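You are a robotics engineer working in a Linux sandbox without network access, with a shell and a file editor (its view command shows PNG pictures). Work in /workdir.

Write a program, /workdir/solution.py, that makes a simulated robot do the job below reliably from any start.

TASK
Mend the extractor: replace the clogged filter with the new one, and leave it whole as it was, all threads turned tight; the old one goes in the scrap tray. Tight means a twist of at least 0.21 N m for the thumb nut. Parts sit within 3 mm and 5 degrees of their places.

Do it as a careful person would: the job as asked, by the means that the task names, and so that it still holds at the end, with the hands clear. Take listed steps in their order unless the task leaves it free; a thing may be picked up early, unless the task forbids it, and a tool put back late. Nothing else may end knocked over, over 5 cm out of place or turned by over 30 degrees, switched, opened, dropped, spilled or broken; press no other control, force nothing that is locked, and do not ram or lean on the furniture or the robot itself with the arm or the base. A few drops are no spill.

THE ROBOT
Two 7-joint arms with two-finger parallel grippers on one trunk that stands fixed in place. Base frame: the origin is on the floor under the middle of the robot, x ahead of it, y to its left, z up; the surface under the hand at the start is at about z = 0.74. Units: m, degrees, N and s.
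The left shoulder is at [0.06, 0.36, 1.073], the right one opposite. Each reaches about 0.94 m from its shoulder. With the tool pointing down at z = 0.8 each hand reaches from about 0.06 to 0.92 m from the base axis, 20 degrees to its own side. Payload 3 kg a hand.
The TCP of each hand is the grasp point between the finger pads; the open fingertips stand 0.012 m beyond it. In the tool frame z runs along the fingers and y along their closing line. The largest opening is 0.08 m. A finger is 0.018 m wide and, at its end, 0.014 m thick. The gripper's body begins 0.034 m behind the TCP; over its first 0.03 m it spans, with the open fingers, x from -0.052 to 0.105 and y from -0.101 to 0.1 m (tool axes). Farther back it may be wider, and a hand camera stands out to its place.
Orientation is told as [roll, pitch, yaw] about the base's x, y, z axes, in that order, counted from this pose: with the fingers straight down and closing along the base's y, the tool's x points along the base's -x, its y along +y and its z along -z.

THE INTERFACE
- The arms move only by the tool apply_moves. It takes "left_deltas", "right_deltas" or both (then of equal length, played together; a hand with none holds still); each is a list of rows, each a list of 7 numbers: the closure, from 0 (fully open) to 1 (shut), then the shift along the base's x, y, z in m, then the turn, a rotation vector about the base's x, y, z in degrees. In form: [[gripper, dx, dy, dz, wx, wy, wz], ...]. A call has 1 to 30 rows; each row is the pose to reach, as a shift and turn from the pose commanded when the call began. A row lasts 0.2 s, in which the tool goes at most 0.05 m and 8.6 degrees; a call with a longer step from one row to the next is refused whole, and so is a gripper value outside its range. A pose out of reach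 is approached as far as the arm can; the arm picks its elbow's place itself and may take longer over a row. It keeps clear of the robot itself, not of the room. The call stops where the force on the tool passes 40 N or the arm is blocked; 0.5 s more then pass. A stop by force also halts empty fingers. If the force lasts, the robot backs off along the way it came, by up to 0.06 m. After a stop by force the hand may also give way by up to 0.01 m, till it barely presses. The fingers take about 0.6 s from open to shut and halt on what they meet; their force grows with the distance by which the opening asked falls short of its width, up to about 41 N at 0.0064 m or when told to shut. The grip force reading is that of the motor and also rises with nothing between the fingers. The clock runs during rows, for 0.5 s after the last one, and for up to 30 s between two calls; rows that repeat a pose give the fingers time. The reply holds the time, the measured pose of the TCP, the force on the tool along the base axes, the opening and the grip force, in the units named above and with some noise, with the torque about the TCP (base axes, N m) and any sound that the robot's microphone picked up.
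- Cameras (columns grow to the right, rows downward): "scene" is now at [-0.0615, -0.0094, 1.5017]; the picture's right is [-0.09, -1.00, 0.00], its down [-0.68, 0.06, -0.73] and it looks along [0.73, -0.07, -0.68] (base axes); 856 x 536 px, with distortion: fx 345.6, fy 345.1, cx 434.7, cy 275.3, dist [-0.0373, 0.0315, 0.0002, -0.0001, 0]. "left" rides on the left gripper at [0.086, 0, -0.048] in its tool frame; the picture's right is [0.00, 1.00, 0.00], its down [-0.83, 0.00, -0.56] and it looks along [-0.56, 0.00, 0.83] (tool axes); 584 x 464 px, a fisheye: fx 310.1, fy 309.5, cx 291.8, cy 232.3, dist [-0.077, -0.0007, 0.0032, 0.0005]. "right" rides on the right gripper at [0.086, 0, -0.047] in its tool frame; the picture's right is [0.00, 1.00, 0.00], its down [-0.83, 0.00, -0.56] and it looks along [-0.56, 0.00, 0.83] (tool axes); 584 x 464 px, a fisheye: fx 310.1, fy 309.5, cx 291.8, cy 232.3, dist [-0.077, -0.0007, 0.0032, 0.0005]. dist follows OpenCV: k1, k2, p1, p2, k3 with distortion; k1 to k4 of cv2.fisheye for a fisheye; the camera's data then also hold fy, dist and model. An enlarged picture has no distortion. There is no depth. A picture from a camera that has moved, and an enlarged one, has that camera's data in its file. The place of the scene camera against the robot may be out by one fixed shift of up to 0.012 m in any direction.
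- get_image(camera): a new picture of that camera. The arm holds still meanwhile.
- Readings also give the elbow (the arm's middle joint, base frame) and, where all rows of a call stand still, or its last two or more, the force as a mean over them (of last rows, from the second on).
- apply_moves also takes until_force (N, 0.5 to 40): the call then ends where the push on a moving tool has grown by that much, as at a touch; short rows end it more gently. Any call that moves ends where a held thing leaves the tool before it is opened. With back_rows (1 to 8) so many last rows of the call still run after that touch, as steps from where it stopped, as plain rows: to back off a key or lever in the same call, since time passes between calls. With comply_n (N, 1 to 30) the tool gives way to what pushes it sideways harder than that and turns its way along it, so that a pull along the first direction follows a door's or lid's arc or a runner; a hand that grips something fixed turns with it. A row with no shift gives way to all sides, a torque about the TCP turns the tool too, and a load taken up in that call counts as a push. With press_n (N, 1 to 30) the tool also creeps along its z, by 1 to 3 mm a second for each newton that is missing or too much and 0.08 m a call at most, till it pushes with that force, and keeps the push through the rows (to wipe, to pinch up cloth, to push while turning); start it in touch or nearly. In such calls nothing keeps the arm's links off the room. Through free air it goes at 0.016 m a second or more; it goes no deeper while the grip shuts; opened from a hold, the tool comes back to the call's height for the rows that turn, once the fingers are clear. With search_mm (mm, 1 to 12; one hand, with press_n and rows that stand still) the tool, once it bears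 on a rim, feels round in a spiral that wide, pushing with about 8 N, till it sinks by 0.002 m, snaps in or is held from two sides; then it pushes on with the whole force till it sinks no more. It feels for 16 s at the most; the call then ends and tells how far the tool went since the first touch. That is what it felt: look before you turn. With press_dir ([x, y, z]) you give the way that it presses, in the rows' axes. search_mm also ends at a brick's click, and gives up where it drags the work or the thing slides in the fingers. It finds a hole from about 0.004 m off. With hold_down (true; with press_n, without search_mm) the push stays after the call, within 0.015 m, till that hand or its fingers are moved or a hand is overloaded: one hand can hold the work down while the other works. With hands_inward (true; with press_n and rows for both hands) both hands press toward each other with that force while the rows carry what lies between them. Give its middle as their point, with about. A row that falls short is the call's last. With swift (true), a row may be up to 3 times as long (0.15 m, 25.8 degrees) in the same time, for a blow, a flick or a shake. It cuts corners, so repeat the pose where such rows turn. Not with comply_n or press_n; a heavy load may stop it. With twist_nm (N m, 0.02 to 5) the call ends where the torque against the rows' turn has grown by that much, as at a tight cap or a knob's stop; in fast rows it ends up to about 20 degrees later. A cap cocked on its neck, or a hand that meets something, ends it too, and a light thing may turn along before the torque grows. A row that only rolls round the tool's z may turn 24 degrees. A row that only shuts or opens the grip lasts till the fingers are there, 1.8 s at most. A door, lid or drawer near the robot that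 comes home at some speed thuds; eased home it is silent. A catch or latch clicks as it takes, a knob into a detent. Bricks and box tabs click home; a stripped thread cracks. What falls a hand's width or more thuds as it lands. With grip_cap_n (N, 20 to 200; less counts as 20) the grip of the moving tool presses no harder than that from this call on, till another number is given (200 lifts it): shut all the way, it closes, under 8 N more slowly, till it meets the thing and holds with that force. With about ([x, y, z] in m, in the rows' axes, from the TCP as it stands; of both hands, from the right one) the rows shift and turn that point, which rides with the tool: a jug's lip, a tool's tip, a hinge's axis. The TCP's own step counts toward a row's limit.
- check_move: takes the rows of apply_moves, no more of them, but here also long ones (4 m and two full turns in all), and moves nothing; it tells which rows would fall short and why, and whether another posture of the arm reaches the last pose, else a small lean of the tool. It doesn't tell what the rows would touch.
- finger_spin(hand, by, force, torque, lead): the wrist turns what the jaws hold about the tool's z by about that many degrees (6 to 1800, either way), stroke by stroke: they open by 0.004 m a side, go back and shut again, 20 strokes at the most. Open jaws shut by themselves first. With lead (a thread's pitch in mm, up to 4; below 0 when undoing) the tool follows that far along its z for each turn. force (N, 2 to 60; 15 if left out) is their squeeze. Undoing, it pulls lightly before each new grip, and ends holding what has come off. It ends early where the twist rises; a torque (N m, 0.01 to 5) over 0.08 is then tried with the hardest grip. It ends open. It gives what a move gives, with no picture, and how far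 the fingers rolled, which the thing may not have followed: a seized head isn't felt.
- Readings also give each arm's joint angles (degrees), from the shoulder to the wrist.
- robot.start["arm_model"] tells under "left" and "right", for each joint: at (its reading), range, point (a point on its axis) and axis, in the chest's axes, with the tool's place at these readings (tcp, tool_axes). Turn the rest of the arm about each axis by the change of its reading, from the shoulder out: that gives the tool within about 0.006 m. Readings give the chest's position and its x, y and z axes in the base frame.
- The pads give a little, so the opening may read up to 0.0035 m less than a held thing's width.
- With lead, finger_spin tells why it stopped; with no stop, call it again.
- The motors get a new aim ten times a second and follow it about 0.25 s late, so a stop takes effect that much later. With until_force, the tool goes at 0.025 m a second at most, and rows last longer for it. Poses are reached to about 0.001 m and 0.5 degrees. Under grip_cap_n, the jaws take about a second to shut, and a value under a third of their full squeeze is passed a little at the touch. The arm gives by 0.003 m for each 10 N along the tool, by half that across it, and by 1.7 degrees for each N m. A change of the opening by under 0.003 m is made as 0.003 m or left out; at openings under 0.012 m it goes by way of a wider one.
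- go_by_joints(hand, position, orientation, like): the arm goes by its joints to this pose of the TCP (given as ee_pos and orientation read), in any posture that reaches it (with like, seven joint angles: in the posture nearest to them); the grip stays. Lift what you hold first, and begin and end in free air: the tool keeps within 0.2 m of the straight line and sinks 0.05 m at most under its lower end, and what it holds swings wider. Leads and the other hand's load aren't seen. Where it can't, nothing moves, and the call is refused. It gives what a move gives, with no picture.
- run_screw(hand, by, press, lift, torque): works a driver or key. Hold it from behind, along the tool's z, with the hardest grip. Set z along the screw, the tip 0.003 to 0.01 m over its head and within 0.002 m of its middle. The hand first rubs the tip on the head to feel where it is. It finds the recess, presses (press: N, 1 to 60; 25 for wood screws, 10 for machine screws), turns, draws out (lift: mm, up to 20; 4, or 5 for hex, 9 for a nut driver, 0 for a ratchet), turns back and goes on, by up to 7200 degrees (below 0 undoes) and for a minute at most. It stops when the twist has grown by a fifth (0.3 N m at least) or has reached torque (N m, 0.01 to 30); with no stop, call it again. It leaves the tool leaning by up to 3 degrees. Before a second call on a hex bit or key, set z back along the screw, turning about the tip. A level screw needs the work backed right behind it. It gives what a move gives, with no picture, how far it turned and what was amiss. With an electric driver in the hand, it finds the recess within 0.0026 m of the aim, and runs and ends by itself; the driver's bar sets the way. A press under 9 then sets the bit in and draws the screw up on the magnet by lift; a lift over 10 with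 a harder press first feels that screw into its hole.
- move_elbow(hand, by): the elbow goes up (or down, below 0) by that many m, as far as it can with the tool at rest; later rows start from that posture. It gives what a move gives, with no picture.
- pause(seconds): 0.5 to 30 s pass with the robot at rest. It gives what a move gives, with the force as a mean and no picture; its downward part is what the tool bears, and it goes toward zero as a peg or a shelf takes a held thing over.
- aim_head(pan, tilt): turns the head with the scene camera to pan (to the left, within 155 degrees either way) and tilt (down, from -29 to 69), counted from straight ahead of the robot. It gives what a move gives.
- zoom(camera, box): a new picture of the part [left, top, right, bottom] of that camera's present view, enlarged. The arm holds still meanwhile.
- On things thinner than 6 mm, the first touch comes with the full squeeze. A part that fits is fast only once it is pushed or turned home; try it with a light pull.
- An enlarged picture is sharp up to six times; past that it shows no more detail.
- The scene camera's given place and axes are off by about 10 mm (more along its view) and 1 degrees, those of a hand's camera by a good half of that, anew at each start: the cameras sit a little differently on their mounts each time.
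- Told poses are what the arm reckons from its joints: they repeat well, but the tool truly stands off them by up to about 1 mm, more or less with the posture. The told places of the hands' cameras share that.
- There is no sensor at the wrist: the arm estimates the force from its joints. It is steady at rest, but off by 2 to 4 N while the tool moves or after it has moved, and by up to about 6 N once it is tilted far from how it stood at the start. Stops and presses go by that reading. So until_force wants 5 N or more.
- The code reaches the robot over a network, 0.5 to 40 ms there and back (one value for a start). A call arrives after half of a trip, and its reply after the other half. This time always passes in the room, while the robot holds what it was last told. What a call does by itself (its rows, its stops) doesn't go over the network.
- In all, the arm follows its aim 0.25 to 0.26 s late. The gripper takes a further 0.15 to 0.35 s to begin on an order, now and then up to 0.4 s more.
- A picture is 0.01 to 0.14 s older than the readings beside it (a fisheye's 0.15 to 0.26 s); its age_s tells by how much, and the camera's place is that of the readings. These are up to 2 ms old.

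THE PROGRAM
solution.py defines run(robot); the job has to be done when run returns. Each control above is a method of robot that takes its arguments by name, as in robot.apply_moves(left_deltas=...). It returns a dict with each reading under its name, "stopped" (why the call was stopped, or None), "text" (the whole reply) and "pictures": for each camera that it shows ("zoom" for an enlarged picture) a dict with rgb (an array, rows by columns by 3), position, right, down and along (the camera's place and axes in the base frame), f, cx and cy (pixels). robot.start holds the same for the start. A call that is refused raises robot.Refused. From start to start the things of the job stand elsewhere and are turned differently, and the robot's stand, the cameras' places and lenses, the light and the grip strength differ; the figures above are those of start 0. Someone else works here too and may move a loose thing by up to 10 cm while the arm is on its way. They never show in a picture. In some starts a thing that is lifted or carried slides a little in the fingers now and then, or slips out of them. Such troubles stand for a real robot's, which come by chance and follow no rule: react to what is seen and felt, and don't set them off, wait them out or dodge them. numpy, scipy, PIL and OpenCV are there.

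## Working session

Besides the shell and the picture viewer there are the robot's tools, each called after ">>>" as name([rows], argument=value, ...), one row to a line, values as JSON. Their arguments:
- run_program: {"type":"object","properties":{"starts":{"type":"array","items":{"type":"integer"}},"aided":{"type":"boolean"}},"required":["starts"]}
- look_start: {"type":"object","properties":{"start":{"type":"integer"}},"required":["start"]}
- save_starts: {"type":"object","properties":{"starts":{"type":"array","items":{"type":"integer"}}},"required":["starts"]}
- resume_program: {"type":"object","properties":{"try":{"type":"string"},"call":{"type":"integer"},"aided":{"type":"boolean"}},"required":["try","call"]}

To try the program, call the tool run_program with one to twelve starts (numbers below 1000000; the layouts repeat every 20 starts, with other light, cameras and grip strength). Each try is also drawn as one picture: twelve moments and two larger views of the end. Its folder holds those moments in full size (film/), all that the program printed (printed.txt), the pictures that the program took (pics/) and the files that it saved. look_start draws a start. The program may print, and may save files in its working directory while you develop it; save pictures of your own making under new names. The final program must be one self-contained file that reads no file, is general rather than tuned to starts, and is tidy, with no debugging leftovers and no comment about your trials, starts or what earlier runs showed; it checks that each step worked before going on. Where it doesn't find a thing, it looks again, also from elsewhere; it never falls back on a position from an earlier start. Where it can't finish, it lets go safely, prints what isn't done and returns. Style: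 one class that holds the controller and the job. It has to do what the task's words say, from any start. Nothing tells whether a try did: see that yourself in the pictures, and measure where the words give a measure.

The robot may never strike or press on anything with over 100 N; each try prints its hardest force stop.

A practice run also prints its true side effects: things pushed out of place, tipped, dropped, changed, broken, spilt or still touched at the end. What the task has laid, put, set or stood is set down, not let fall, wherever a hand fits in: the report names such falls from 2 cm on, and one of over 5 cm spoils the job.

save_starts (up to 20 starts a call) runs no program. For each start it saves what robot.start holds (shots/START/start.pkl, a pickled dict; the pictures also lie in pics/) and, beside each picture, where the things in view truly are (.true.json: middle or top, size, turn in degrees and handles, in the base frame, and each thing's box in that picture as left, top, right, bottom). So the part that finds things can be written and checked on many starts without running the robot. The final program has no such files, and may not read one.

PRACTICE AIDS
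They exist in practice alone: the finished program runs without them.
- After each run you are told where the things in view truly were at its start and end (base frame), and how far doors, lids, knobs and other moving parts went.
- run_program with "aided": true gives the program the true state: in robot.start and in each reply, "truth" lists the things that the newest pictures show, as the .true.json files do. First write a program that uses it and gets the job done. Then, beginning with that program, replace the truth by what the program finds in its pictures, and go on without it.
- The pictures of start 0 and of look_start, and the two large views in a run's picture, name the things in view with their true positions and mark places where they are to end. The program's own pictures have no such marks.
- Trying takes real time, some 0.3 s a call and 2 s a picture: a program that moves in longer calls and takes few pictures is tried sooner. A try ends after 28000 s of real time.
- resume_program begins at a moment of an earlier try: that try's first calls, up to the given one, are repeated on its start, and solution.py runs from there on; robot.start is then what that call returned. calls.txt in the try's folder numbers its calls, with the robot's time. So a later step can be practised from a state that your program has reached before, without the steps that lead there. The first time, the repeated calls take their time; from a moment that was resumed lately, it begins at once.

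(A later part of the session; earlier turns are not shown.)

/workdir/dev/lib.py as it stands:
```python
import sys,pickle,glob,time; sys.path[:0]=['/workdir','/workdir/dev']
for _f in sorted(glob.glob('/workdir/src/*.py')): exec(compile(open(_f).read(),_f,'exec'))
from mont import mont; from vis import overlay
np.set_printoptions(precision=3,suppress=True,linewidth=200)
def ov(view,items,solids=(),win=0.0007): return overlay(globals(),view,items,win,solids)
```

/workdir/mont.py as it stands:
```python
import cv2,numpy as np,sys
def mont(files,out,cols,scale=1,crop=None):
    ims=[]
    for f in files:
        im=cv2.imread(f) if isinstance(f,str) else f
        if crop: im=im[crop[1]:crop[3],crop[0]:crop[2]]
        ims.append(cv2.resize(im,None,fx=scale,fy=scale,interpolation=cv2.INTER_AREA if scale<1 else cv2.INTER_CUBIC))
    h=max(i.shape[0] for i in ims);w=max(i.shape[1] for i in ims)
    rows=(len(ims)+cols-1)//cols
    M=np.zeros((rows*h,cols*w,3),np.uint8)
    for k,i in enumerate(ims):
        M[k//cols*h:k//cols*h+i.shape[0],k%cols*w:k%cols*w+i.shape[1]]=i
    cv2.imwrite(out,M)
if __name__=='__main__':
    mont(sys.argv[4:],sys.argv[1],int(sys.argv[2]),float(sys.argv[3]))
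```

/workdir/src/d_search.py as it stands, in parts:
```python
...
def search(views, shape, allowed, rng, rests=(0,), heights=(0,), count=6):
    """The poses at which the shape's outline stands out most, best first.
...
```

```bash
cd /workdir; ls runs | tail -12; cat dev/show.py; d=$(ls -d runs/021_*207*); sed -n '/FAULT drop new/,$p' $d/trace.txt | grep -v "turn " | cut -c1-200 | head -90
```

```text
020_start200
020_start201
020_start202
020_start203
020_start205
020_start206
020_start211
020_start213
021_start207
021_start208
021_start209
021_start210
from lib import *
def load(run):
    S={e['n']:e for e in pickle.load(open(glob.glob('/workdir/runs/%s*/views.pkl'%run)[0] if not run[-1]=='/' else '/workdir/runs/'+run+'views.pkl','rb'))}
    return S
def views_of(e):
    vs=[]
    for d in e['views']:
        v=make_view({**d['lens'],'rgb':cv2.imdecode(d['lens']['jpg'],1)},np.eye(4),d['blockers']); v.pose=d['pose']; vs.append(v)
    return vs
def fake(e):
    c=ExtractorRepair.__new__(ExtractorRepair); c.poses=dict(e['poses']); c.lost=e['lost']; c.held=e['held'] and SimpleNamespace(name=e['held']); c.rng=np.random.default_rng(1); c.seated=set(); return c
if __name__=='__main__':
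    ims=[]
    for a in sys.argv[3:]:
        run,ns=a.split(':'); S=load(run+'/')
        for n in ns.split(','):
            e=S[int(n)]
            for v in views_of(e):
                p=e['pose'] if e['pose'] is not None else e.get('guess')
                im=ov(v,[] if p is None else [(SHAPES[e['name']],p)],[] if e['kind']=='held' else fake(e).solids(e['name']))
                im=cv2.resize(im,(584,584)); cv2.putText(im,'%s #%s %s %s'%(run[-6:],n,e['kind'],e['name']),(5,22),0,0.7,(0,0,255),2); ims.append(im)
    mont(ims,'/workdir/pics/m1.png',int(sys.argv[1]),float(sys.argv[2]))
 631  830.4 l FAULT drop new filter [556.5 181.2 894.2 y3.6 t0.1]
 631  830.4 l SETBACK RuntimeError: the new filter slipped out of the fingers
 639  838.9 l   recog new filter #62 [544.2 101.4 853.2 y116.5 t164.8]  [[], ['0.56/274', '0.58/235', '0.65/143']] 0.8s
 645  846.7 l   recog new filter #63 [533.7 87.0 825.3 y128.8 t141.3] d[-10.5 -14.4 -27.9] [[], ['0.47/234']] 0.7s
 651  854.0 l   recog new filter #64 None  [[], []] 0.5s
 657  863.0 l   recog new filter #65 [552.3 76.6 775.6 y-38.5 t37.6]  [[], ['0.64/190', '0.49/219', '0.47/275']] 0.7s
 663  870.5 l   recog new filter #66 None  [[], []] 0.5s
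 669  879.0 l   recog new filter #67 [564.2 82.1 766.4 y-60.8 t10.8]  [[], ['0.64/145', '0.54/247', '0.63/145']] 0.7s
 676  887.8 l   recog new filter #68 [553.7 59.3 836.6 y-105.0 t148.0] d[-10.5 -22.8  70.2] [[], ['0.54/296', '0.48/147']] 0.7s
 682  894.9 l   recog new filter #69 [553.5 59.6 835.4 y-102.1 t147.9] d[-0.2  0.3 -1.2] [['0.52/274'], ['0.46/227']] 0.7s
 683  894.9 l   located new filter err [ -29.6 -153.4   35. ] true yaw -23.0 tilt 94
 689  903.5 l   recog extractor #70 [560.3 86.3 740.0 y-113.3 t0.0] d[-0.2 -0.1  0. ] [['0.88/474']] 0.5s
 690  903.5 l   located extractor err [-0.7  0.3 -0.3] true yaw -113.0 tilt 0
 690  903.5 l   grasps [(-30, 2.0), (-30, 2.1), (-30, 2.2), (-30, 2.3), (-30, 2.4)] 0.6s
 691  903.5 l   plan pitch -30 q 0 from [553.5 68.4 832.0 y-86.6 t4.4] to [430.0 170.0 792.4 y-90.0 t30.0] table 0.4s
 694  907.9 l   confirm new filter #71 0.27/169 [ 0.4 -0.6  0. ]
 694  907.9 l SETBACK RuntimeError: the new filter has moved
 702  917.0 l   recog extractor #72 [560.6 86.0 740.0 y-113.4 t0.0] d[ 0.3 -0.3  0. ] [['0.86/468']] 0.5s
 703  917.0 l   located extractor err [-0.4  0.  -0.3] true yaw -113.0 tilt 0
 709  924.2 l   recog new filter #73 None  [[], []] 0.6s
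 715  931.8 l   recog new filter #74 [558.6 80.3 784.8 y154.3 t29.1]  [[], ['0.55/244', '0.52/247', '0.51/207']] 0.7s
 721  939.4 l   recog new filter #75 None  [[], []] 0.6s
 727  946.8 l   recog new filter #76 [550.3 82.1 762.8 y90.4 t18.6]  [[], ['0.56/150', '0.55/155']] 0.8s
 729  952.1 l   swing [-39.3, 13.5, 70.3, 121.5, -15.8, 54.9, -118.8] -> [-3.7, -5.2, 16.2, 130.8, 1.7, 54.2, 11.5] [0.1119, 0.3398, 1.3951]
 735  962.2 l   recog new filter #77 None  [[], []] 0.5s
 741  970.8 l   recog new filter #78 [554.1 77.7 822.2 y139.2 t156.2]  [[], ['0.64/161', '0.63/147', '0.51/219']] 0.8s
 747  978.4 l   recog new filter #79 [529.4 100.0 844.2 y112.9 t147.7] d[-24.7  22.3  22. ] [[], ['0.49/265', '0.47/251', '0.46/270']] 0.8s
 753  985.6 l   recog new filter #80 None  [[], []] 0.6s
 755  990.4 l   swing [18.7, 10.4, 10.5, 128.0, -3.0, 41.8, 102.2] -> [-7.8, -61.7, 2.1, 159.2, 2.0, 82.4, -6.9] [-0.1771, 0.325, 1.296]
 764 1000.8 l   recog new filter #81 None  [[], []] 0.5s
 770 1007.9 l   recog new filter #82 None  [[], []] 0.6s
 772 1010.9 l   swing [-14.3, -25.0, -19.1, 166.9, -13.2, 37.9, -35.6] -> [-8.5, -61.8, 2.8, 159.2, 2.4, 82.3, -7.2] [-0.176, 0.3208, 1.295]
 781 1021.5 l   recog new filter #83 None  [[], []] 0.6s
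 785 1028.2 l    ! stopped in row 12 (left hand): the force on the tool passed its limit at 40 N (the readings are from after the stop); the commanded pose is now the measured one
 786 1028.2 l   located new filter err [ -29.5 -153.8   35. ] true yaw -23.0 tilt 94
 786 1028.2 l SETBACK RuntimeError: stopped in row 12 (left hand): the force on the tool passed its limit at 40 N (the readings are from after the stop)
 794 1039.0 l   recog extractor #84 [560.5 86.4 740.0 y-113.3 t0.0] d[-0.1  0.4  0. ] [['0.86/475']] 0.5s
 795 1039.0 l   located extractor err [-0.5  0.4 -0.3] true yaw -113.0 tilt 0
 801 1046.1 l   recog new filter #85 [566.0 78.7 758.4 y65.7 t21.7] d[ 10.7 -12.9 -26.2] [[], ['0.45/147']] 0.6s
 807 1053.4 l   recog new filter #86 None  [[], []] 0.5s
 813 1060.9 l   recog new filter #87 [630.3 -150.3 796.5 y126.1 t46.1]  [[], ['0.55/237', '0.51/245', '0.56/156']] 0.8s
 820 1070.5 l   recog new filter #88 None  [[], []] 0.5s
 827 1079.5 l   recog new filter #89 [551.7 72.7 764.5 y-86.3 t24.6]  [[], ['0.65/160', '0.60/163']] 0.7s
 829 1084.7 l   swing [-39.6, 13.7, 70.6, 121.6, -15.9, 55.0, -118.4] -> [-6.8, -5.3, 19.1, 130.9, 2.5, 54.2, 10.9] [0.1111, 0.3391, 1.395]
 835 1094.9 l   recog new filter #90 None  [[], []] 0.5s
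 841 1103.3 l   recog new filter #91 [571.5 95.7 766.1 y88.9 t24.0]  [[], ['0.67/159', '0.54/153']] 0.7s
 847 1110.9 l   recog new filter #92 [556.0 86.8 792.7 y-178.3 t32.7] d[-15.5  -8.9  26.6] [[], ['0.47/305']] 0.7s
 853 1117.8 l   recog new filter #93 None  [[], []] 0.7s
 855 1122.7 l   swing [22.6, 13.4, 7.8, 123.8, -2.6, 42.9, 101.6] -> [-7.7, -61.6, 1.9, 159.2, 2.0, 82.3, -7.2] [-0.176, 0.3249, 1.2958]
 864 1133.3 l   recog new filter #94 None  [[], []] 0.5s
 870 1140.7 l   recog new filter #95 None  [[], []] 0.6s
 872 1143.7 l   swing [-16.3, -25.2, -20.3, 167.0, -13.7, 37.7, -35.3] -> [-7.8, -61.6, 2.4, 159.1, 1.8, 82.5, -6.8] [-0.176, 0.324, 1.296]
 881 1154.7 l   recog new filter #96 None  [[], []] 0.5s
 887 1161.9 l   recog new filter #97 None  [[], []] 0.5s
 889 1164.9 l   swing [-23.8, -22.5, -27.5, 163.6, -17.1, 37.8, -32.6] -> [-8.5, -61.8, 2.9, 159.2, 2.4, 82.5, -7.2] [-0.176, 0.32, 1.295]
 898 1177.2 l   recog new filter #98 None  [[], []] 0.5s
 900 1182.3 l   swing [-18.2, 10.3, 79.5, 139.5, -16.1, 39.6, -33.4] -> [-5.5, -5.3, 17.9, 130.9, 2.1, 54.0, 11.2] [0.1109, 0.3399, 1.395]
 901 1185.8 l    ! left hand out of reach, approached as far as the arm can: row 15 (row 15: the arm would meet the other arm; short by 0.024 m and 5.0 degrees)
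 902 1185.8 l   located new filter err [ -29.6 -153.3   35. ] true yaw -23.0 tilt 94
 902 1185.8 l SETBACK RuntimeError: the hand fell short
 910 1195.9 l   recog extractor #99 [560.5 86.2 740.0 y-113.4 t0.0] d[ 0.  -0.2  0. ] [['0.88/469']] 0.4s
 911 1195.9 l   located extractor err [-0.5  0.2 -0.3] true yaw -113.0 tilt 0
 917 1203.0 l   recog new filter #100 [580.6 80.0 763.9 y91.2 t36.8] d[ 25.2 -11.4 -20.6] [[], ['0.51/162']] 0.7s
 923 1210.2 l   recog new filter #101 [560.1 99.1 806.3 y-61.0 t37.5] d[-20.5  19.1  42.3] [['0.48/163'], ['0.47/229', '0.48/166']] 0.7s
 929 1217.5 l   recog new filter #102 None  [[], []] 0.5s
 935 1225.0 l   recog new filter #103 [555.5 98.3 822.9 y14.3 t155.0]  [[], ['0.60/161', '0.55/155', '0.46/224']] 0.9s
 941 1232.9 l   recog new filter #104 [547.0 84.2 812.0 y-31.5 t146.9] d[ -8.5 -14.2 -10.9] [[], ['0.50/167']] 0.8s
 942 1232.9 l   located new filter err [ -21.  -148.1   11.9] true yaw -23.0 tilt 94
 948 1240.4 l   recog extractor #105 [560.9 86.3 740.0 y-113.1 t0.0] d[0.4 0.  0. ] [['0.88/500']] 0.6s
 949 1240.4 l   located extractor err [-0.1  0.3 -0.3] true yaw -113.0 tilt 0
 949 1240.4 l   grasps [] 1.8s
 949 1240.4 l SETBACK RuntimeError: the hand cannot get at the part
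 957 1250.9 l   recog extractor #106 [560.3 86.4 740.0 y-113.3 t0.0] d[-0.7  0.1  0. ] [['0.86/503']] 0.6s
 958 1250.9 l   located extractor err [-0.7  0.4 -0.3] true yaw -113.0 tilt 0
 964 1258.2 l   recog new filter #107 [557.0 99.1 854.6 y-32.3 t173.0] d[-21.9  21.2  92.9] [['0.49/160'], ['0.46/320', '0.46/229']] 0.9s
 970 1265.7 l   recog new filter #108 None  [[], []] 0.7s
 976 1273.4 l   recog new filter #109 [641.3 -184.1 764.8 y-142.1 t27.9]  [[], ['0.53/312', '0.61/153', '0.59/148']] 1.1s
 982 1282.3 l   recog new filter #110 None  [[], []] 0.6s
 988 1290.6 l   recog new filter #111 [555.3 101.0 842.0 y-80.3 t160.5]  [[], ['0.57/226', '0.55/153']] 0.9s
 994 1298.3 l   recog new filter #112 None  [[], []] 0.7s
1000 1306.8 l   recog new filter #113 [561.2 81.5 791.1 y-147.1 t26.2]  [[], ['0.54/295', '0.61/151', '0.59/151']] 0.7s
1006 1314.3 l   recog new filter #114 None  [[], []] 0.5s
1008 1318.5 l   swing [-4.8, 13.9, 34.6, 126.1, -11.7, 42.8, 28.5] -> [-7.4, -61.7, 1.8, 159.2, 1.7, 82.4, -6.5] [-0.177, 0.3271, 1.2959]
1018 1330.5 l   recog new filter #115 [307.2 604.2 800.1 y2.8 t119.7] d[ -5.5 -38.2  53.1] [[], ['0.46/338']] 0.7s
1024 1337.8 l   recog new filter #116 None  [[], []] 0.5s
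1031 1346.2 l   recog new filter #117 None  [[], []] 0.5s
1033 1349.7 l   swing [-29.1, -24.3, -6.3, 167.4, -4.6, 36.8, 48.1] -> [-7.6, -61.8, 2.1, 159.2, 1.9, 82.3, -7.0] [-0.1769, 0.325, 1.295]
1037 1356.8 l    ! left hand out of reach, approached as far as the arm can: row 17 (row 17: the arm would meet the other arm; short by 0.01 m and 0.0 degrees)
1041 1360.3 l    ! left hand out of reach, approached as far as the arm can: row 2 (row 2: the arm would meet the other arm; short by 0.001 m and 7.0 degrees)
1042 1360.3 l   located new filter err [ -21.2 -147.9   11.9] true yaw -23.0 tilt 94
```

```bash
cd /workdir; python3 dev/show.py 4 0.7 021_start207:62,65,69,82
```

```text
(no output)
```

View /workdir/pics/m1.png

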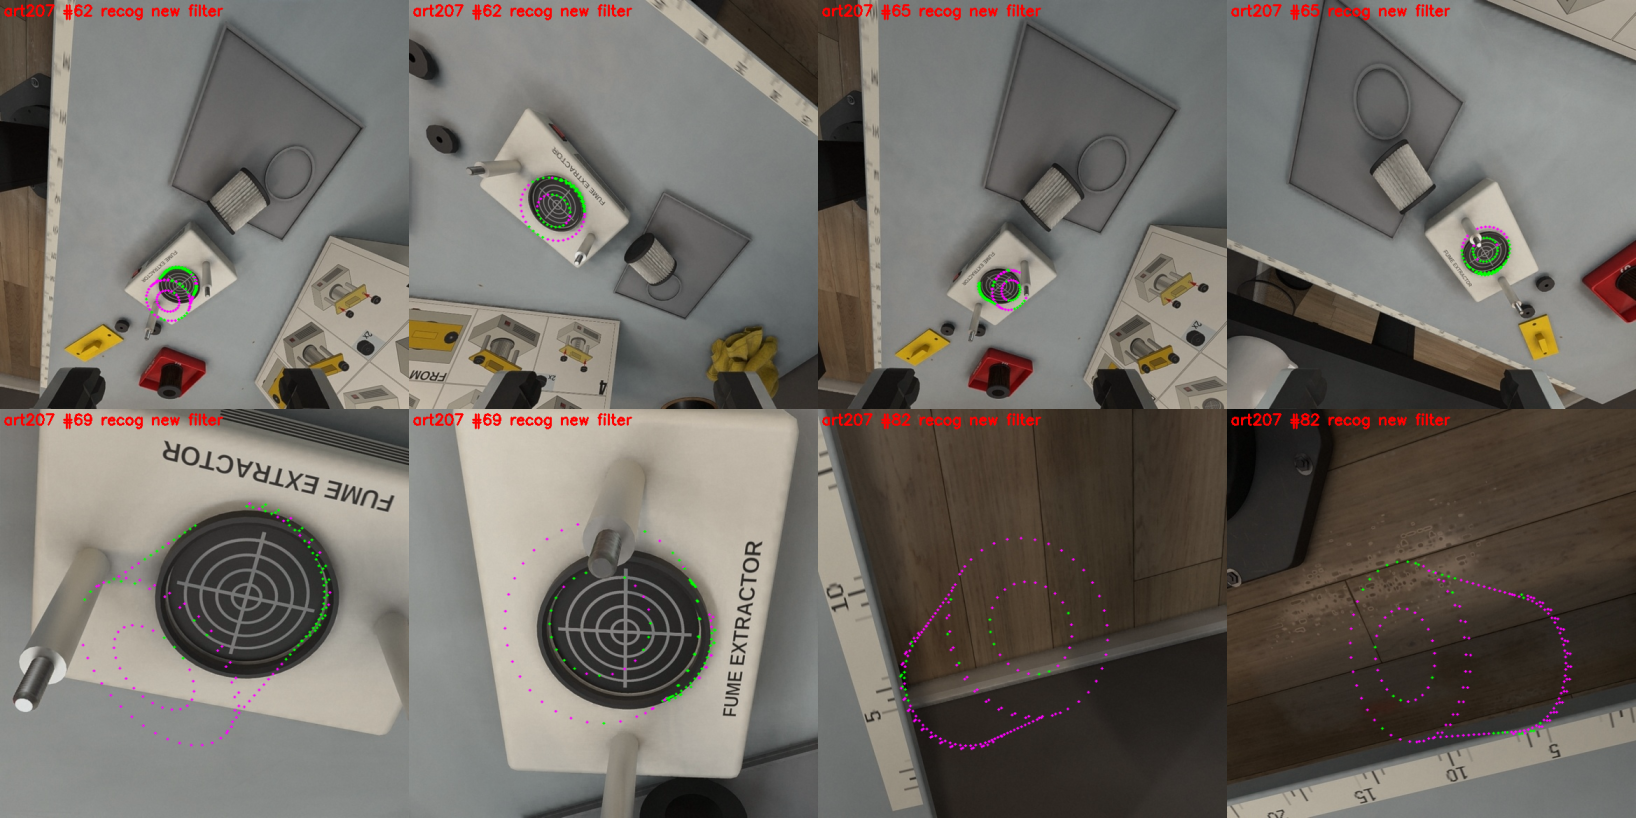

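```bash
cd /workdir; d=runs/021_start209; awk '$1>=651' $d/trace.txt | grep -v "turn \|swing\|recog extractor\|located extr" | cut -c1-170 | head -75
```

```text
 651  819.8 r FAULT drop first nut [531.9 13.6 828.4 y110.0 t0.3]
 651  819.8 r SETBACK RuntimeError: the first nut slipped out of the fingers
 659  828.9 r   recog first nut #62 [526.5 21.0 739.0 y-47.2 t5.1]  [[], ['0.94/139', '0.93/133', '0.60/201']] 0.8s
 665  836.6 r   recog first nut #63 [526.0 19.8 740.0 y-41.4 t0.0] d[-0.5 -1.2  1. ] [['0.97/145', '0.70/199']] 0.2s
 666  836.6 r   located first nut err [-1.  -0.2  0.5] true yaw -11.0 tilt 0
 673  844.9 r   recog cover #64 [588.2 -114.7 848.7 y-92.3 t0.0] d[0.4 0.  0.7] [['0.91/302', '0.96/199']] 0.1s
 674  844.9 r   grasps [(0, 0.7), (0, 1.0), (0, 1.2), (-15, 1.4), (15, 1.4)] 0.2s
 675  844.9 r   plan pitch 0 q 0 from [526.0 19.8 755.0 y93.6 t0.0] to [590.0 -59.8 874.0 y102.9 t0.0] direct 0.1s
 679  851.9 r   confirm first nut #65 0.91/71 [0.1 0.5 0. ]
 687  859.6 r   inhand #66 0.79/71 [ 0.6  0.  -0.6] [ 0.  -0.1 -0. ] w 0.0264
 692  867.4 r   confirm extractor #67 0.78/68 [-0. -0.  0.]
 693  867.4 r   inhand #68 0.88/71 [ 0.  0. -0.] [-0.   0.1 -0. ] w 0.0264
 712  883.6 r   lower 0.5 xy [-0.4  0.5] F [-0.8, -0.7, 5.8]
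 722  894.3 r   recog first nut #69 [589.7 -59.5 859.5 y118.4 t0.0] d[-0.  -0.2  0. ] [['0.97/142', '0.68/197']] 0.2s
 723  894.3 r   located first nut err [-0.3  0.5  0. ] true yaw -2.0 tilt 0
 723  894.3 r == bring second nut True
 729  902.1 r   recog second nut #70 None  [[], []] 0.5s
 735  909.6 r   recog second nut #71 [583.0 -128.1 795.8 y-121.8 t140.9]  [[], ['0.65/47', '0.45/133', '0.45/109']] 0.6s
 741  917.5 r   recog second nut #72 [570.4 -124.2 808.2 y90.7 t99.6] d[-12.7   3.9  12.4] [[], ['0.52/128', '0.61/72', '0.47/150']] 0.7s
 747  924.7 r   recog second nut #73 [572.7 -120.3 804.2 y-58.2 t93.7] d[ 2.3  3.9 -4. ] [['0.47/149', '0.48/137'], ['0.52/99', '0.49/88']] 0.7s
 748  924.7 r   located second nut err [-24.8 -60.1 -63.3] true yaw -2.0 tilt 0
 754  931.9 r   recog cover #74 [588.4 -114.6 847.9 y-92.3 t0.0] d[ 0.5  0.2 -0.1] [['0.93/286', '0.96/182']] 0.2s
 755  931.9 r   grasps [] 0.1s
 755  931.9 r SETBACK RuntimeError: the hand cannot get at the part
 763  940.1 r   recog cover #75 [588.6 -114.4 847.9 y-92.3 t0.0] d[ 0.7  0.6 -0.1] [['0.93/287', '0.96/183']] 0.2s
 770  946.8 r   recog second nut #76 [571.7 -117.3 808.5 y86.6 t95.6] d[-1.   2.8  4.3] [['0.56/101'], ['0.50/109', '0.50/113', '0.47/125']] 0.7s
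 771  946.8 r   located second nut err [-25.8 -56.9 -59.3] true yaw -2.0 tilt 0
 777  954.0 r   recog cover #77 [588.7 -114.3 847.6 y-92.3 t0.0] d[ 0.6  0.3 -0.4] [['0.91/286', '0.97/182']] 0.2s
 778  954.0 r   grasps [] 0.2s
 778  954.0 r SETBACK RuntimeError: the hand cannot get at the part
 786  962.2 r   recog cover #78 [588.5 -114.5 848.2 y-92.3 t0.0] d[0.5 0.1 0.2] [['0.90/286', '0.96/182']] 0.1s
 793  968.9 r   recog second nut #79 [554.9 -118.9 800.9 y89.0 t84.1] d[-16.6  -1.4  -7.6] [['0.55/141', '0.47/76'], ['0.55/107', '0.50/145', '0.49/133']] 0.8s
 794  968.9 r   located second nut err [-27.6 -58.9 -65.3] true yaw -2.0 tilt 0
 800  976.2 r   recog cover #80 [588.5 -114.6 848.0 y-92.3 t0.0] d[0.6 0.2 0. ] [['0.92/287', '0.96/183']] 0.2s
 801  976.2 r   grasps [] 0.1s
 801  976.2 r SETBACK RuntimeError: the hand cannot get at the part
 809  984.5 r   recog cover #81 [588.4 -114.5 848.3 y-92.3 t0.0] d[0.5 0.5 0.3] [['0.92/286', '0.96/182']] 0.1s
 816  991.1 r   recog second nut #82 [573.7 -118.3 805.2 y92.2 t89.2] d[18.8  0.4  4.3] [[], ['0.52/110', '0.49/135', '0.47/140']] 0.7s
 817  991.1 r   located second nut err [-23.8 -58.6 -61.7] true yaw -2.0 tilt 0
 823  998.3 r   recog cover #83 [588.5 -114.3 848.2 y-92.3 t0.0] d[0.6 0.3 0.2] [['0.89/286', '0.97/182']] 0.2s
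 824  998.3 r   grasps [] 0.1s
 824  998.3 r SETBACK RuntimeError: the hand cannot get at the part
 832 1006.5 r   recog cover #84 [588.2 -114.4 848.4 y-92.1 t0.0] d[0.2 0.1 0.4] [['0.93/286', '0.97/182']] 0.1s
 839 1013.1 r   recog second nut #85 [569.2 -119.8 805.4 y-90.8 t101.6] d[-4.6 -1.6  0.2] [[], ['0.52/136', '0.52/139', '0.52/121']] 0.7s
 840 1013.1 r   located second nut err [-27.8 -62.  -63.1] true yaw -2.0 tilt 0
 846 1020.4 r   recog cover #86 [588.7 -114.5 847.8 y-92.3 t0.0] d[ 0.7  0.  -0.2] [['0.91/287', '0.95/183']] 0.1s
 847 1020.4 r   grasps [] 0.2s
 847 1020.4 r SETBACK RuntimeError: the hand cannot get at the part
 855 1028.6 r   recog cover #87 [588.1 -114.5 848.5 y-92.2 t0.0] d[-0.   0.3  0.5] [['0.90/286', '0.96/182']] 0.1s
 862 1035.2 r   recog second nut #88 [568.6 -120.5 807.1 y-63.5 t102.6] d[-0.5 -0.7  1.7] [['0.55/139'], ['0.57/105', '0.51/100', '0.47/135']] 0.6s
 863 1035.2 r   located second nut err [-28.4 -62.8 -61.5] true yaw -2.0 tilt 0
 870 1043.5 r   recog cover #89 [588.5 -114.4 848.2 y-92.3 t0.0] d[0.6 0.2 0.2] [['0.90/287', '0.96/183']] 0.1s
 871 1043.5 r   grasps [] 0.1s
 871 1043.5 r SETBACK RuntimeError: the hand cannot get at the part
 873 1045.2 r SETBACK RuntimeError: the hand cannot get at the part
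 875 1046.7 r == bring first nut False
 881 1053.1 r   recog cover #90 [588.4 -114.4 848.0 y-92.3 t0.0] d[0.4 0.2 0. ] [['0.91/286', '0.97/182']] 0.1s
 888 1060.0 r   recog first nut #91 [589.7 -59.6 859.8 y117.9 t0.0] d[ 0.  -0.4  0.3] [['0.97/145', '0.71/200']] 0.2s
 889 1060.0 r   located first nut err [-0.3  0.4  0.3] true yaw -2.0 tilt 0
 889 1060.0 r   grasps [(0, 0.0), (0, 0.0), (0, 0.5), (0, 0.6), (0, 1.0)] 0.0s
 890 1060.0 r   plan pitch 0 q 0 from [589.7 -59.6 874.8 y72.9 t0.0] to [495.0 60.0 755.0 y60.0 t0.0] table 0.3s
 894 1065.8 r   confirm first nut #92 0.95/71 [-0.  -0.2  0. ]
 899 1070.8 r   inhand #93 0.85/71 [-0.   0.   0.1] [-0.   0.1  0. ] w 0.0264
 902 1076.1 r   inhand #94 0.85/71 [-0.1  0.   0. ] [-0.  -0.9  0. ] w 0.0264
 918 1090.7 r   lower 0.8 xy [0.6 0.4] F [-2.6, -2.2, 3.1]
 928 1102.2 r   recog first nut #95 [495.6 61.0 740.0 y104.8 t0.0] d[-0.   0.6 -0.8] [['0.96/142', '0.72/197']] 0.1s
 929 1102.2 r   located first nut err [-0.4 -0.   0.5] true yaw -15.0 tilt 0
 929 1102.2 r == bring second nut False
 935 1109.6 r   recog cover #96 [588.9 -113.8 847.9 y-91.9 t0.0] d[ 0.9  0.7 -0.1] [['0.92/302', '0.97/198']] 0.1s
 942 1116.3 r   recog second nut #97 [553.2 -121.8 812.5 y-92.2 t85.7] d[-15.2  -2.1   5.3] [['0.47/139'], ['0.50/155', '0.51/114', '0.45/104']] 0.6s
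 943 1116.3 r   located second nut err [  64.7 -183.3   66. ] true yaw -15.0 tilt 0
 943 1116.3 r   grasps [] 0.1s
 943 1116.3 r SETBACK RuntimeError: the hand cannot get at the part
 951 1124.9 r   recog cover #98 [588.5 -114.0 848.3 y-91.9 t0.0] d[ 0.8 -0.2  0.3] [['0.91/302', '0.98/198']] 0.1s
 958 1131.6 r   recog second nut #99 None  [[], []] 0.4s
```

```bash
cd /workdir; d=runs/021_start210; awk '$1>=640' $d/trace.txt | grep -v "turn \|swing\|recog extractor\|located extr" | cut -c1-170 | head -30; cat dev/lib.py dev/t2.py
```

```text
 641  848.5 l   grasps [(0, 0.1), (0, 1.0)] 0.0s
 642  848.5 l   plan pitch 0 q 0 from [460.2 -160.0 759.5 y-59.4 t0.0] to [507.2 85.8 867.5 y-60.7 t0.0] direct 0.0s
 646  854.7 l   confirm cover #64 0.86/134 [-0.1  0.1  0. ]
 658  866.2 l   inhand #65 0.91/115 [ 0.5 -0.3 -0.5] [0.1 0.2 0.1] w 0.0133
 660  872.7 l FAULT drop cover [502.2 59.9 898.4 y119.5 t0.1]
 660  872.7 l SETBACK RuntimeError: the cover slipped out of the fingers
 661  873.8 l    ! heard: thud
 668  881.6 l   recog cover #66 None  [[], []] 0.7s
 674  890.7 l   recog cover #67 [824.0 -60.9 840.1 y153.6 t42.8]  [[], ['0.53/146', '0.51/121', '0.48/119']] 0.8s
 682  905.2 r   recog cover #68 None  [[], []] 0.8s
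 688  915.7 r   recog cover #69 [887.8 48.6 828.1 y23.6 t17.5]  [[], ['0.54/275', '0.53/268', '0.51/264']] 0.9s
 697  930.9 l   recog cover #70 None  [[], []] 0.7s
 708  948.8 r   recog cover #71 None  [[], []] 0.7s
 716  963.5 l   recog cover #72 [1055.8 610.2 752.2 y-173.4 t144.7] d[  7.3  83.2 -46.6] [[], ['0.49/187', '0.47/178']] 0.8s
 722  971.2 l   recog cover #73 [1025.1 632.7 747.3 y-171.5 t39.6] d[-30.8  22.5  -5. ] [['0.57/160', '0.50/173'], ['0.77/222', '0.72/253', '0.74/234']] 0.9s
 728  978.8 l   recog cover #74 [1021.4 624.2 750.6 y-174.9 t38.2] d[-3.7 -8.5  3.4] [['0.86/195', '0.75/211']] 0.1s
 729  978.8 l   located cover err [811.4 685.9 702.7] true yaw 152.0 tilt 0
 736  988.3 l   grasps [] 0.0s
 736  988.3 l SETBACK RuntimeError: the hand cannot get at the part
 744  999.6 l   recog cover #76 [1023.9 626.3 748.3 y-173.7 t38.5] d[ 2.5  2.1 -2.3] [['0.82/205', '0.77/220']] 0.1s
 745  999.6 l   located cover err [813.9 687.9 700.3] true yaw 152.0 tilt 0
 753 1010.1 l   grasps [] 0.0s
 753 1010.1 l SETBACK RuntimeError: the hand cannot get at the part
 761 1021.4 l   recog cover #78 [1024.0 622.7 749.3 y-174.5 t38.1] d[ 0.  -3.6  1. ] [['0.86/196', '0.81/214']] 0.1s
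 762 1021.4 l   located cover err [813.9 684.3 701.3] true yaw 152.0 tilt 0
 769 1030.9 l   grasps [] 0.0s
 769 1030.9 l SETBACK RuntimeError: the hand cannot get at the part
 778 1043.2 l   recog cover #80 [1022.7 627.3 750.3 y-173.9 t38.9] d[-1.3  4.7  1. ] [['0.80/204', '0.75/217']] 0.1s
 779 1043.2 l   located cover err [812.7 688.6 702.2] true yaw 152.0 tilt 0
 788 1057.6 l   grasps [] 0.0s
import sys,pickle,glob,time; sys.path[:0]=['/workdir','/workdir/dev']
for _f in sorted(glob.glob('/workdir/src/*.py')): exec(compile(open(_f).read(),_f,'exec'))
from mont import mont; from vis import overlay
np.set_printoptions(precision=3,suppress=True,linewidth=200)
def ov(view,items,solids=(),win=0.0007): return overlay(globals(),view,items,win,solids)
# offline regression of recognise / in-hand on stored views
import sys,re; sys.path.insert(0,'dev')
from show import *
names=sys.argv[1].split(',')
for run in sys.argv[2:]:
    S=load(run+'/'); L=open('runs/%s/trace.txt'%run).read().split('\n'); out=[]
    for n,e in S.items():
        if e['kind']!='recog' or not any(k in e['name'] for k in names) or e['guess'] is None: continue
        i=[i for i,l in enumerate(L) if ' #%d '%n in l][0]; m=re.search(r'err \[(.*?)\]',L[i+1])
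        c=fake(e); vs=views_of(e); p=(c.recognise_covered if e['name']=='extractor' and c.is_seated('cover') else c.recognise)(e['name'],vs,e['guess'])
        if len(out)>=12: break
        if p is None: out.append('#%d None'%n); continue
        sup=fit_edges(vs,SHAPES[e['name']],p,LEVEL,c.solids(e['name']),()).support
        if m and e['pose'] is not None:
            old=np.array(m.group(1).split(),float); new=old+1000*(placed(p,SHAPES[e['name']].middle)-placed(e['pose'],SHAPES[e['name']].middle))
            out.append('#%d %.2f %.1f>%.1f'%(n,sup,norm(old[:2]),norm(new[:2])))
        else: out.append('#%d %.2f'%(n,sup))
        if len(out)>=12: break
    print(run,', '.join(out))
```

```bash
cd /workdir; python3 dev/show.py 4 0.7 021_start209:70,71,73 021_start210:74
```

```text
(no output)
```

View /workdir/pics/m1.png

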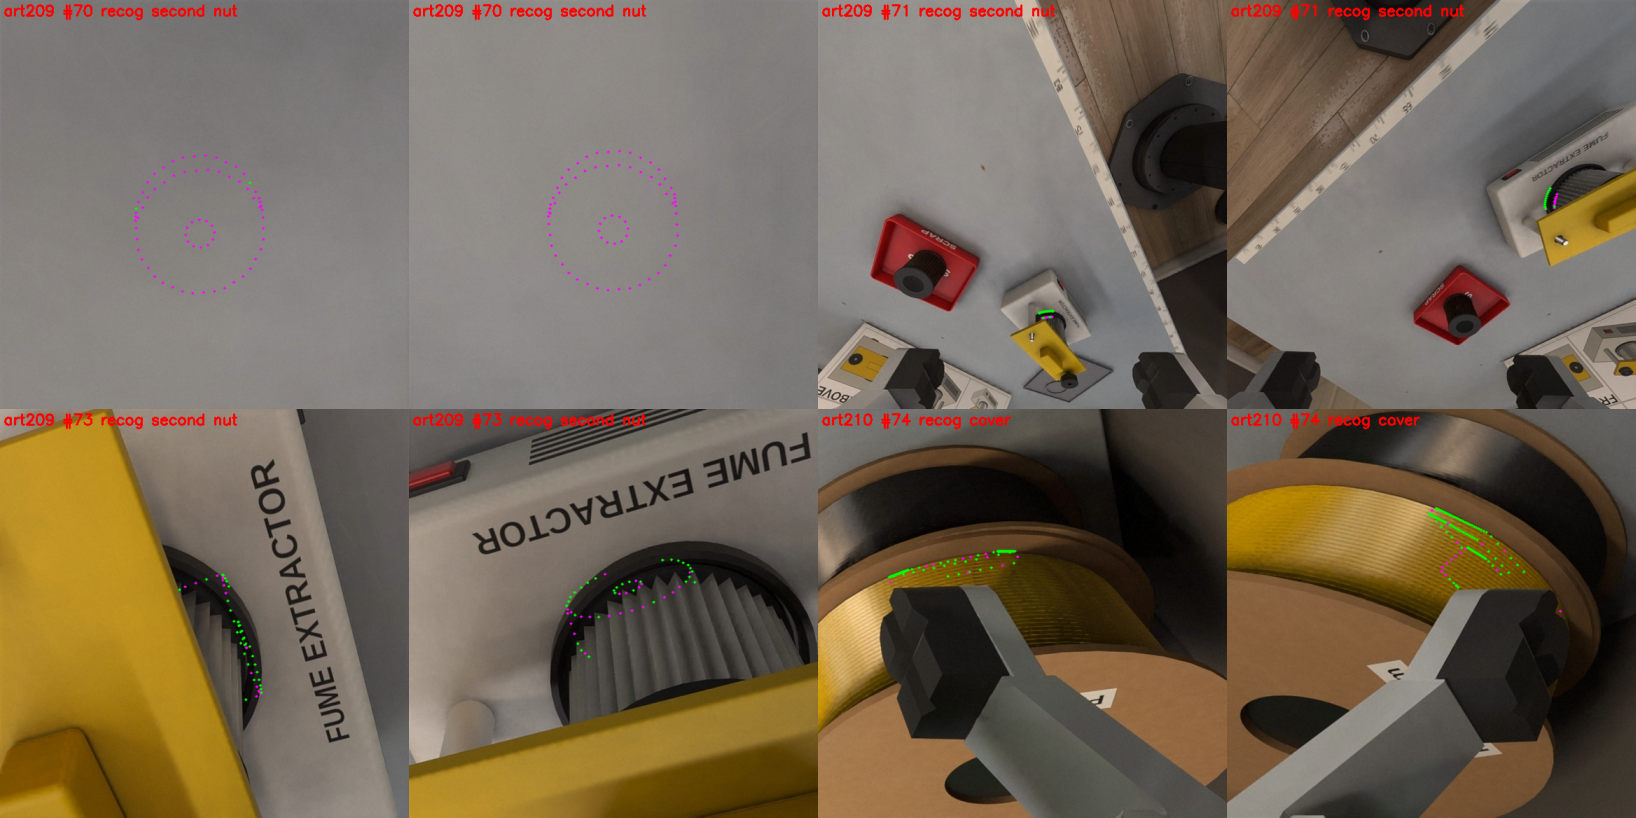

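```bash
cd /workdir; d=runs/021_start209; awk '$1<651' $d/trace.txt | grep "==\|FAULT\|SETBACK\|plan\|   !\|recog .* nut" | cut -c1-170 | head -60; echo; awk '$1>958' $d/trace.txt | grep "==\|FAULT\|plan\|   !\|recog second nut" | cut -c1-150 | head -40
```

```text
  48   56.4 r == unscrew first nut
  61   71.3 r   recog first nut #9 [590.0 -62.2 853.5 y-93.2 t0.0] d[-0.3  0.3  0.5] [['0.96/145', '0.73/200']] 0.2s
 133  208.1 r == bring first nut False
 147  223.5 r   recog first nut #12 [591.3 -57.8 859.6 y116.0 t0.0] d[-1.3 -2.8  0.6] [['0.97/142', '0.71/197']] 0.2s
 149  223.5 r   plan pitch 0 q 0 from [591.3 -57.8 874.6 y71.0 t0.0] to [495.0 60.0 755.0 y60.0 t0.0] table 0.3s
 185  261.2 r   recog first nut #16 [495.5 60.5 740.0 y104.8 t0.0] d[-0.5  0.1 -0.2] [['0.97/142', '0.70/197']] 0.2s
 186  261.2 r == unscrew second nut
 199  275.6 r   recog second nut #18 [587.5 -168.1 853.8 y-92.2 t0.0] d[ 0.7 -0.   0.8] [['0.95/142', '0.67/197']] 0.2s
 268  408.7 r == bring second nut False
 282  424.2 r   recog second nut #21 [586.5 -169.7 859.6 y116.8 t0.0] d[1.3 1.4 0.6] [['0.97/142', '0.68/197']] 0.2s
 284  424.2 r   plan pitch 0 q 0 from [586.5 -169.7 874.6 y71.8 t0.0] to [510.0 -290.0 755.0 y60.0 t0.0] table 0.3s
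 318  459.6 r   recog second nut #25 [509.8 -289.4 740.0 y104.3 t0.0] d[-0.5  1.  -1. ] [['0.96/142', '0.68/197']] 0.2s
 319  459.6 r == bring cover False
 337  479.8 r   plan pitch 0 q 0 from [588.0 -115.0 867.8 y87.7 t0.0] to [530.0 -395.0 759.5 y90.0 t0.0] table 0.2s
 355  501.9 r FAULT drop cover [568.7 -208.4 897.8 y-91.8 t0.2]
 355  501.9 r SETBACK RuntimeError: the cover slipped out of the fingers
 357  503.5 r    ! heard: thud
 371  518.5 r   plan pitch 0 q 0 from [533.4 -305.0 759.5 y120.2 t0.0] to [525.0 -395.0 759.5 y120.0 t0.0] table 0.3s
 418  568.0 r == bring old filter True
 441  591.8 r   plan pitch 0 q 0 from [588.5 -114.3 835.7 y72.7 t0.0] to [699.7 -313.4 792.0 y65.1 t0.0] direct 0.1s
 483  637.1 r == bring new filter True
 501  659.0 l   plan pitch 0 q 0 from [658.8 173.9 791.6 y-84.5 t0.0] to [588.6 -114.7 836.0 y-91.1 t0.0] direct 0.1s
 549  711.9 l == bring cover True
 567  733.5 r   plan pitch 0 q 0 from [525.8 -394.4 759.5 y119.6 t0.0] to [587.8 -114.6 867.5 y88.2 t0.0] direct 0.0s
 621  786.6 r == bring first nut True
 628  795.1 r   recog first nut #58 [495.6 60.2 740.0 y105.0 t0.0] d[ 0.1 -0.2  0. ] [['0.95/142', '0.71/197']] 0.2s
 638  803.5 r   plan pitch 0 q 0 from [495.6 60.2 755.0 y60.0 t0.0] to [589.7 -59.8 874.0 y73.1 t0.0] direct 0.1s

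 964 1138.9 r   recog second nut #100 [1057.0 47.9 787.6 y-8.0 t16.9]  [[], ['0.86/74', '0.63/148', '0.70/102']] 0.6s
 972 1152.0 l   recog second nut #101 None  [[], []] 0.4s
 978 1160.4 l   recog second nut #102 [498.0 58.7 743.3 y106.4 t4.9]  [[], ['0.72/148', '0.55/149', '0.46/131']] 0.6s
 986 1172.8 l   recog second nut #103 [502.3 62.7 761.1 y36.5 t56.9] d[ 4.4  3.9 17.8] [[], ['0.54/155', '0.52/151', '0.50/136']] 0.9s
 992 1179.8 l   recog second nut #104 [496.5 61.3 753.2 y0.6 t31.5] d[-5.8 -1.4 -7.9] [['0.49/156', '0.46/199'], ['0.64/136', '0.58/133', '0.52/197']]
 994 1179.8 l   plan pitch 0 q 0 from [496.6 69.1 770.9 y-71.6 t31.5] to [550.0 35.0 759.1 y-60.0 t0.0] table 0.3s
1005 1196.1 l   recog second nut #106 [496.2 61.3 752.0 y125.9 t25.7] d[-0.3 -0.  -1.2] [['0.57/142', '0.51/197'], ['0.56/136', '0.51/191', '0.52/149'
1007 1196.1 l   plan pitch 0 q 0 from [495.3 67.7 768.0 y-70.3 t25.7] to [550.0 35.0 757.3 y-60.0 t0.0] table 0.3s
1027 1221.8 l   recog second nut #108 [498.1 61.1 762.7 y159.1 t116.6] d[ 1.9 -0.2 10.7] [[], ['0.50/175', '0.49/155', '0.47/187']] 0.8s
1029 1221.8 l   plan pitch -105 q -1 from [491.4 53.8 765.0 y-129.8 t17.0] to [550.0 35.0 760.0 y-120.0 t15.0] table 0.3s
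1051 1251.8 l   recog second nut #110 [519.5 42.1 740.0 y66.9 t0.0] d[ 21.4 -19.  -22.7] [[], ['0.96/140', '0.96/140', '0.70/196']] 1.0s
1057 1259.4 l   recog second nut #111 [519.3 42.0 740.0 y68.7 t0.0] d[-0.3 -0.1  0. ] [['0.97/148', '0.71/203']] 0.2s
1059 1259.4 l   plan pitch 0 q 0 from [519.3 42.0 755.0 y-36.3 t0.0] to [550.0 35.0 755.0 y-30.0 t0.0] table 0.2s
1079 1281.2 l FAULT drop second nut [539.8 37.0 775.5 y163.2 t0.1]
1087 1290.8 l   recog second nut #114 [521.9 44.5 751.9 y61.3 t90.7]  [[], ['0.71/168', '0.68/170', '0.54/154']] 0.6s
1093 1298.4 l   recog second nut #115 [522.5 44.6 753.3 y61.6 t90.4] d[0.7 0.1 1.5] [['0.92/163', '0.80/163']] 0.2s
1095 1298.4 l   plan pitch 60 q 0 from [511.2 50.0 762.1 y-31.2 t31.0] to [520.0 110.0 758.6 y30.0 t52.0] table 0.2s
1101 1306.5 l == bring cover False
1116 1321.0 l   plan pitch 0 q 0 from [589.1 -114.0 868.0 y-90.8 t0.0] to [500.0 255.0 759.5 y-90.0 t0.0] table 0.2s
1134 1346.3 l FAULT drop cover [506.4 227.8 776.0 y-89.8 t0.3]
1152 1365.7 l   plan pitch 0 q 0 from [512.5 206.9 759.5 y-89.3 t0.0] to [500.0 255.0 759.5 y-90.0 t0.0] table 0.2s
1189 1402.5 l == bring second nut False
1196 1411.2 l   recog second nut #127 [522.5 44.4 753.0 y-117.6 t90.0] d[-0.  -0.2 -0.3] [['0.90/161', '0.78/162']] 0.2s
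1198 1411.2 l   plan pitch 60 q 0 from [511.2 49.7 761.9 y-31.1 t30.6] to [520.0 110.0 758.6 y-0.0 t52.0] table 0.2s
1216 1435.3 l FAULT drop second nut [514.4 102.8 776.2 y-165.6 t16.9]
1224 1445.6 l   recog second nut #130 [576.1 89.4 731.7 y168.6 t0.0]  [[], ['0.79/145', '0.73/145', '0.63/201']] 0.9s
1231 1454.4 l   recog second nut #131 [575.2 89.0 754.6 y170.3 t180.0] d[-0.8 -0.4 22.9] [['0.83/201', '0.88/145']] 0.2s
1233 1454.4 l   plan pitch 150 q 1 from [573.0 90.0 756.0 y-24.7 t30.0] to [520.0 110.0 758.6 y0.0 t52.0] table 0.3s
1238 1463.1 l    ! stopped in row 5 (left hand): the force on the tool changed by as much as was asked; the commanded pose now lies on the row's line,
1246 1473.8 l   recog second nut #133 [575.3 88.8 754.4 y-39.7 t180.0] d[ 0.  -0.2 -0.2] [['0.84/199', '0.93/145']] 0.2s
1248 1473.8 l   plan pitch 150 q 1 from [573.0 89.9 758.8 y-24.7 t30.0] to [520.0 110.0 758.6 y-0.0 t52.0] table 0.2s
1262 1490.4 l    ! stopped (left hand): the force on the tool passed its limit at 40 N (the readings are from after the stop); the commanded pose is n
1292 1523.4 l   recog second nut #137 [516.6 110.6 751.9 y-90.1 t90.0] d[-0.5 -0.1 -4.3] [['0.85/167', '0.65/193']] 0.2s
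1301 1535.8 l   recog second nut #138 [516.3 111.1 752.7 y-90.5 t89.8] d[-0.3  0.5  0.8] [['0.87/167', '0.68/193']] 0.2s
1303 1535.8 l   plan pitch 60 q 0 from [503.8 111.1 757.1 y0.9 t29.8] to [520.0 110.0 758.6 y-0.0 t52.0] table 0.2s
1333 1573.3 l   recog second nut #142 [519.3 110.2 740.0 y-162.5 t0.0] d[ 1.8  0.1 -7.7] [['0.96/145', '0.71/201']] 0.2s
1334 1573.3 l == bring cover True
1350 1590.1 l   plan pitch 0 q 0 from [500.3 255.1 759.5 y-89.2 t0.0] to [588.4 -113.6 867.5 y-91.0 t0.0] direct 0.0s
1368 1611.0 l FAULT drop cover [516.5 186.9 787.5 y-89.8 t0.2]
1393 1641.7 l   plan pitch 0 q 0 from [517.6 194.9 759.5 y-89.3 t0.0] to [588.6 -113.6 867.5 y-91.0 t0.0] direct 0.0s
```

```bash
cd /workdir; cat > dev/t3.py <<'E'
import re,glob,numpy as np,collections
R=collections.defaultdict(list)
for f in sorted(glob.glob('runs/0[12]*/trace.txt')):
    if f<'runs/016': continue
    L=open(f).read().split('\n')
    for a,b in zip(L,L[1:]):
        m=re.search(r'recog (.*?) #(\d+) \[.*? t([\d.]+)\]',a); e=re.search(r'located .* err \[(.*?)\]',b)
        if m and e:
            s=max(float(x) for x in re.findall(r"'(\d\.\d\d)/",a)); err=np.linalg.norm(np.array(e.group(1).split(),float))
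            n=m.group(1); n='nut' if 'nut' in n else n
            if n in b or n=='nut': R[n,err<4].append((s,f[5:-10],m.group(2),m.group(3),round(err,1)))
for k,v in sorted(R.items()):
    v.sort(reverse=not k[1]); print(k,len(v),v[:5])
E
python3 dev/t3.py; ls runs
```

```text
('cover', np.False_) 18 [(0.97, '016_start13', '44', '180.0', np.float64(18.8)), (0.87, '021_start210', '89', '38.4', np.float64(1277.5)), (0.87, '021_start210', '87', '38.5', np.float64(1277.6)), (0.86, '021_start210', '78', '38.1', np.float64(1273.8)), (0.86, '021_start210', '74', '38.2', np.float64(1273.8))]
('cover', np.True_) 71 [(0.81, '016_start13', '41', '0.0', np.float64(0.6)), (0.83, '016_start13', '26', '0.0', np.float64(1.0)), (0.84, '020_start202', '31', '0.0', np.float64(0.9)), (0.84, '021_start210', '36', '0.0', np.float64(1.3)), (0.85, '016_start0', '26', '0.0', np.float64(0.3))]
('extractor', np.False_) 1 [(0.49, '020_start205', '20', '0.0', np.float64(4.0))]
('extractor', np.True_) 157 [(0.57, '020_start213', '11', '0.0', np.float64(0.9)), (0.59, '016_start13', '35', '0.0', np.float64(0.8)), (0.59, '019_start4', '66', '0.0', np.float64(1.0)), (0.59, '020_start213', '76', '0.0', np.float64(1.2)), (0.6, '020_start213', '80', '0.0', np.float64(1.4))]
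('new filter', np.False_) 12 [(0.53, '021_start207', '197', '34.5', np.float64(142.4)), (0.52, '021_start207', '69', '147.9', np.float64(160.1)), (0.52, '021_start207', '131', '34.0', np.float64(147.9)), (0.5, '021_start207', '104', '146.9', np.float64(150.1)), (0.49, '021_start207', '203', '146.4', np.float64(143.4))]
('new filter', np.True_) 30 [(0.75, '020_start202', '50', '0.0', np.float64(2.0)), (0.76, '016_start0', '38', '0.0', np.float64(1.2)), (0.77, '021_start209', '44', '0.0', np.float64(1.4)), (0.84, '016_start13', '34', '0.0', np.float64(1.0)), (0.85, '016_start11', '44', '0.0', np.float64(2.5))]
('nut', np.False_) 33 [(0.65, '021_start209', '225', '78.5', np.float64(240.4)), (0.65, '021_start209', '222', '78.5', np.float64(240.6)), (0.64, '021_start209', '215', '78.5', np.float64(241.1)), (0.64, '021_start209', '104', '31.5', np.float64(13.3)), (0.63, '021_start209', '156', '169.6', np.float64(16.5))]
('nut', np.True_) 238 [(0.59, '016_start13', '73', '41.7', np.float64(3.3)), (0.67, '021_start209', '160', '3.5', np.float64(4.0)), (0.71, '021_start208', '29', '86.3', np.float64(3.3)), (0.72, '021_start210', '16', '174.9', np.float64(1.5)), (0.84, '021_start208', '89', '177.5', np.float64(1.3))]
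('old filter', np.True_) 111 [(0.64, '021_start207', '46', '93.6', np.float64(0.6)), (0.76, '020_start211', '248', '0.0', np.float64(0.8)), (0.76, '021_start208', '58', '0.0', np.float64(1.4)), (0.77, '020_start211', '105', '0.0', np.float64(0.8)), (0.77, '020_start211', '117', '0.0', np.float64(0.8))]
('scrap tray', np.False_) 3 [(0.54, '020_start206', '55', '0.0', np.float64(5.8)), (0.53, '020_start211', '38', '0.0', np.float64(4.6)), (0.52, '020_start206', '34', '0.0', np.float64(5.9))]
('scrap tray', np.True_) 20 [(0.49, '016_start13', '28', '0.0', np.float64(1.1)), (0.49, '016_start4', '28', '0.0', np.float64(0.9)), (0.5, '020_start202', '44', '0.0', np.float64(2.2)), (0.5, '020_start213', '34', '0.0', np.float64(3.8)), (0.51, '020_start201', '34', '0.0', np.float64(0.7))]
002_start0
003_start3
004_start3
005_start3
006_start100
006_start101
006_start104
006_start106
006_start107
006_start109
006_start111
006_start113
006_start114
006_start118
007_start3
008_start3
009_start3
010_start3
011_start3
012_start3
013_start3
014_start0
015_start0
015_start11
015_start13
015_start4
016_start0
016_start11
016_start13
016_start4
017_start4
018_start4
019_start4
020_start200
020_start201
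020_start202
020_start203
020_start205
020_start206
020_start211
020_start213
021_start207
021_start208
021_start209
021_start210
```

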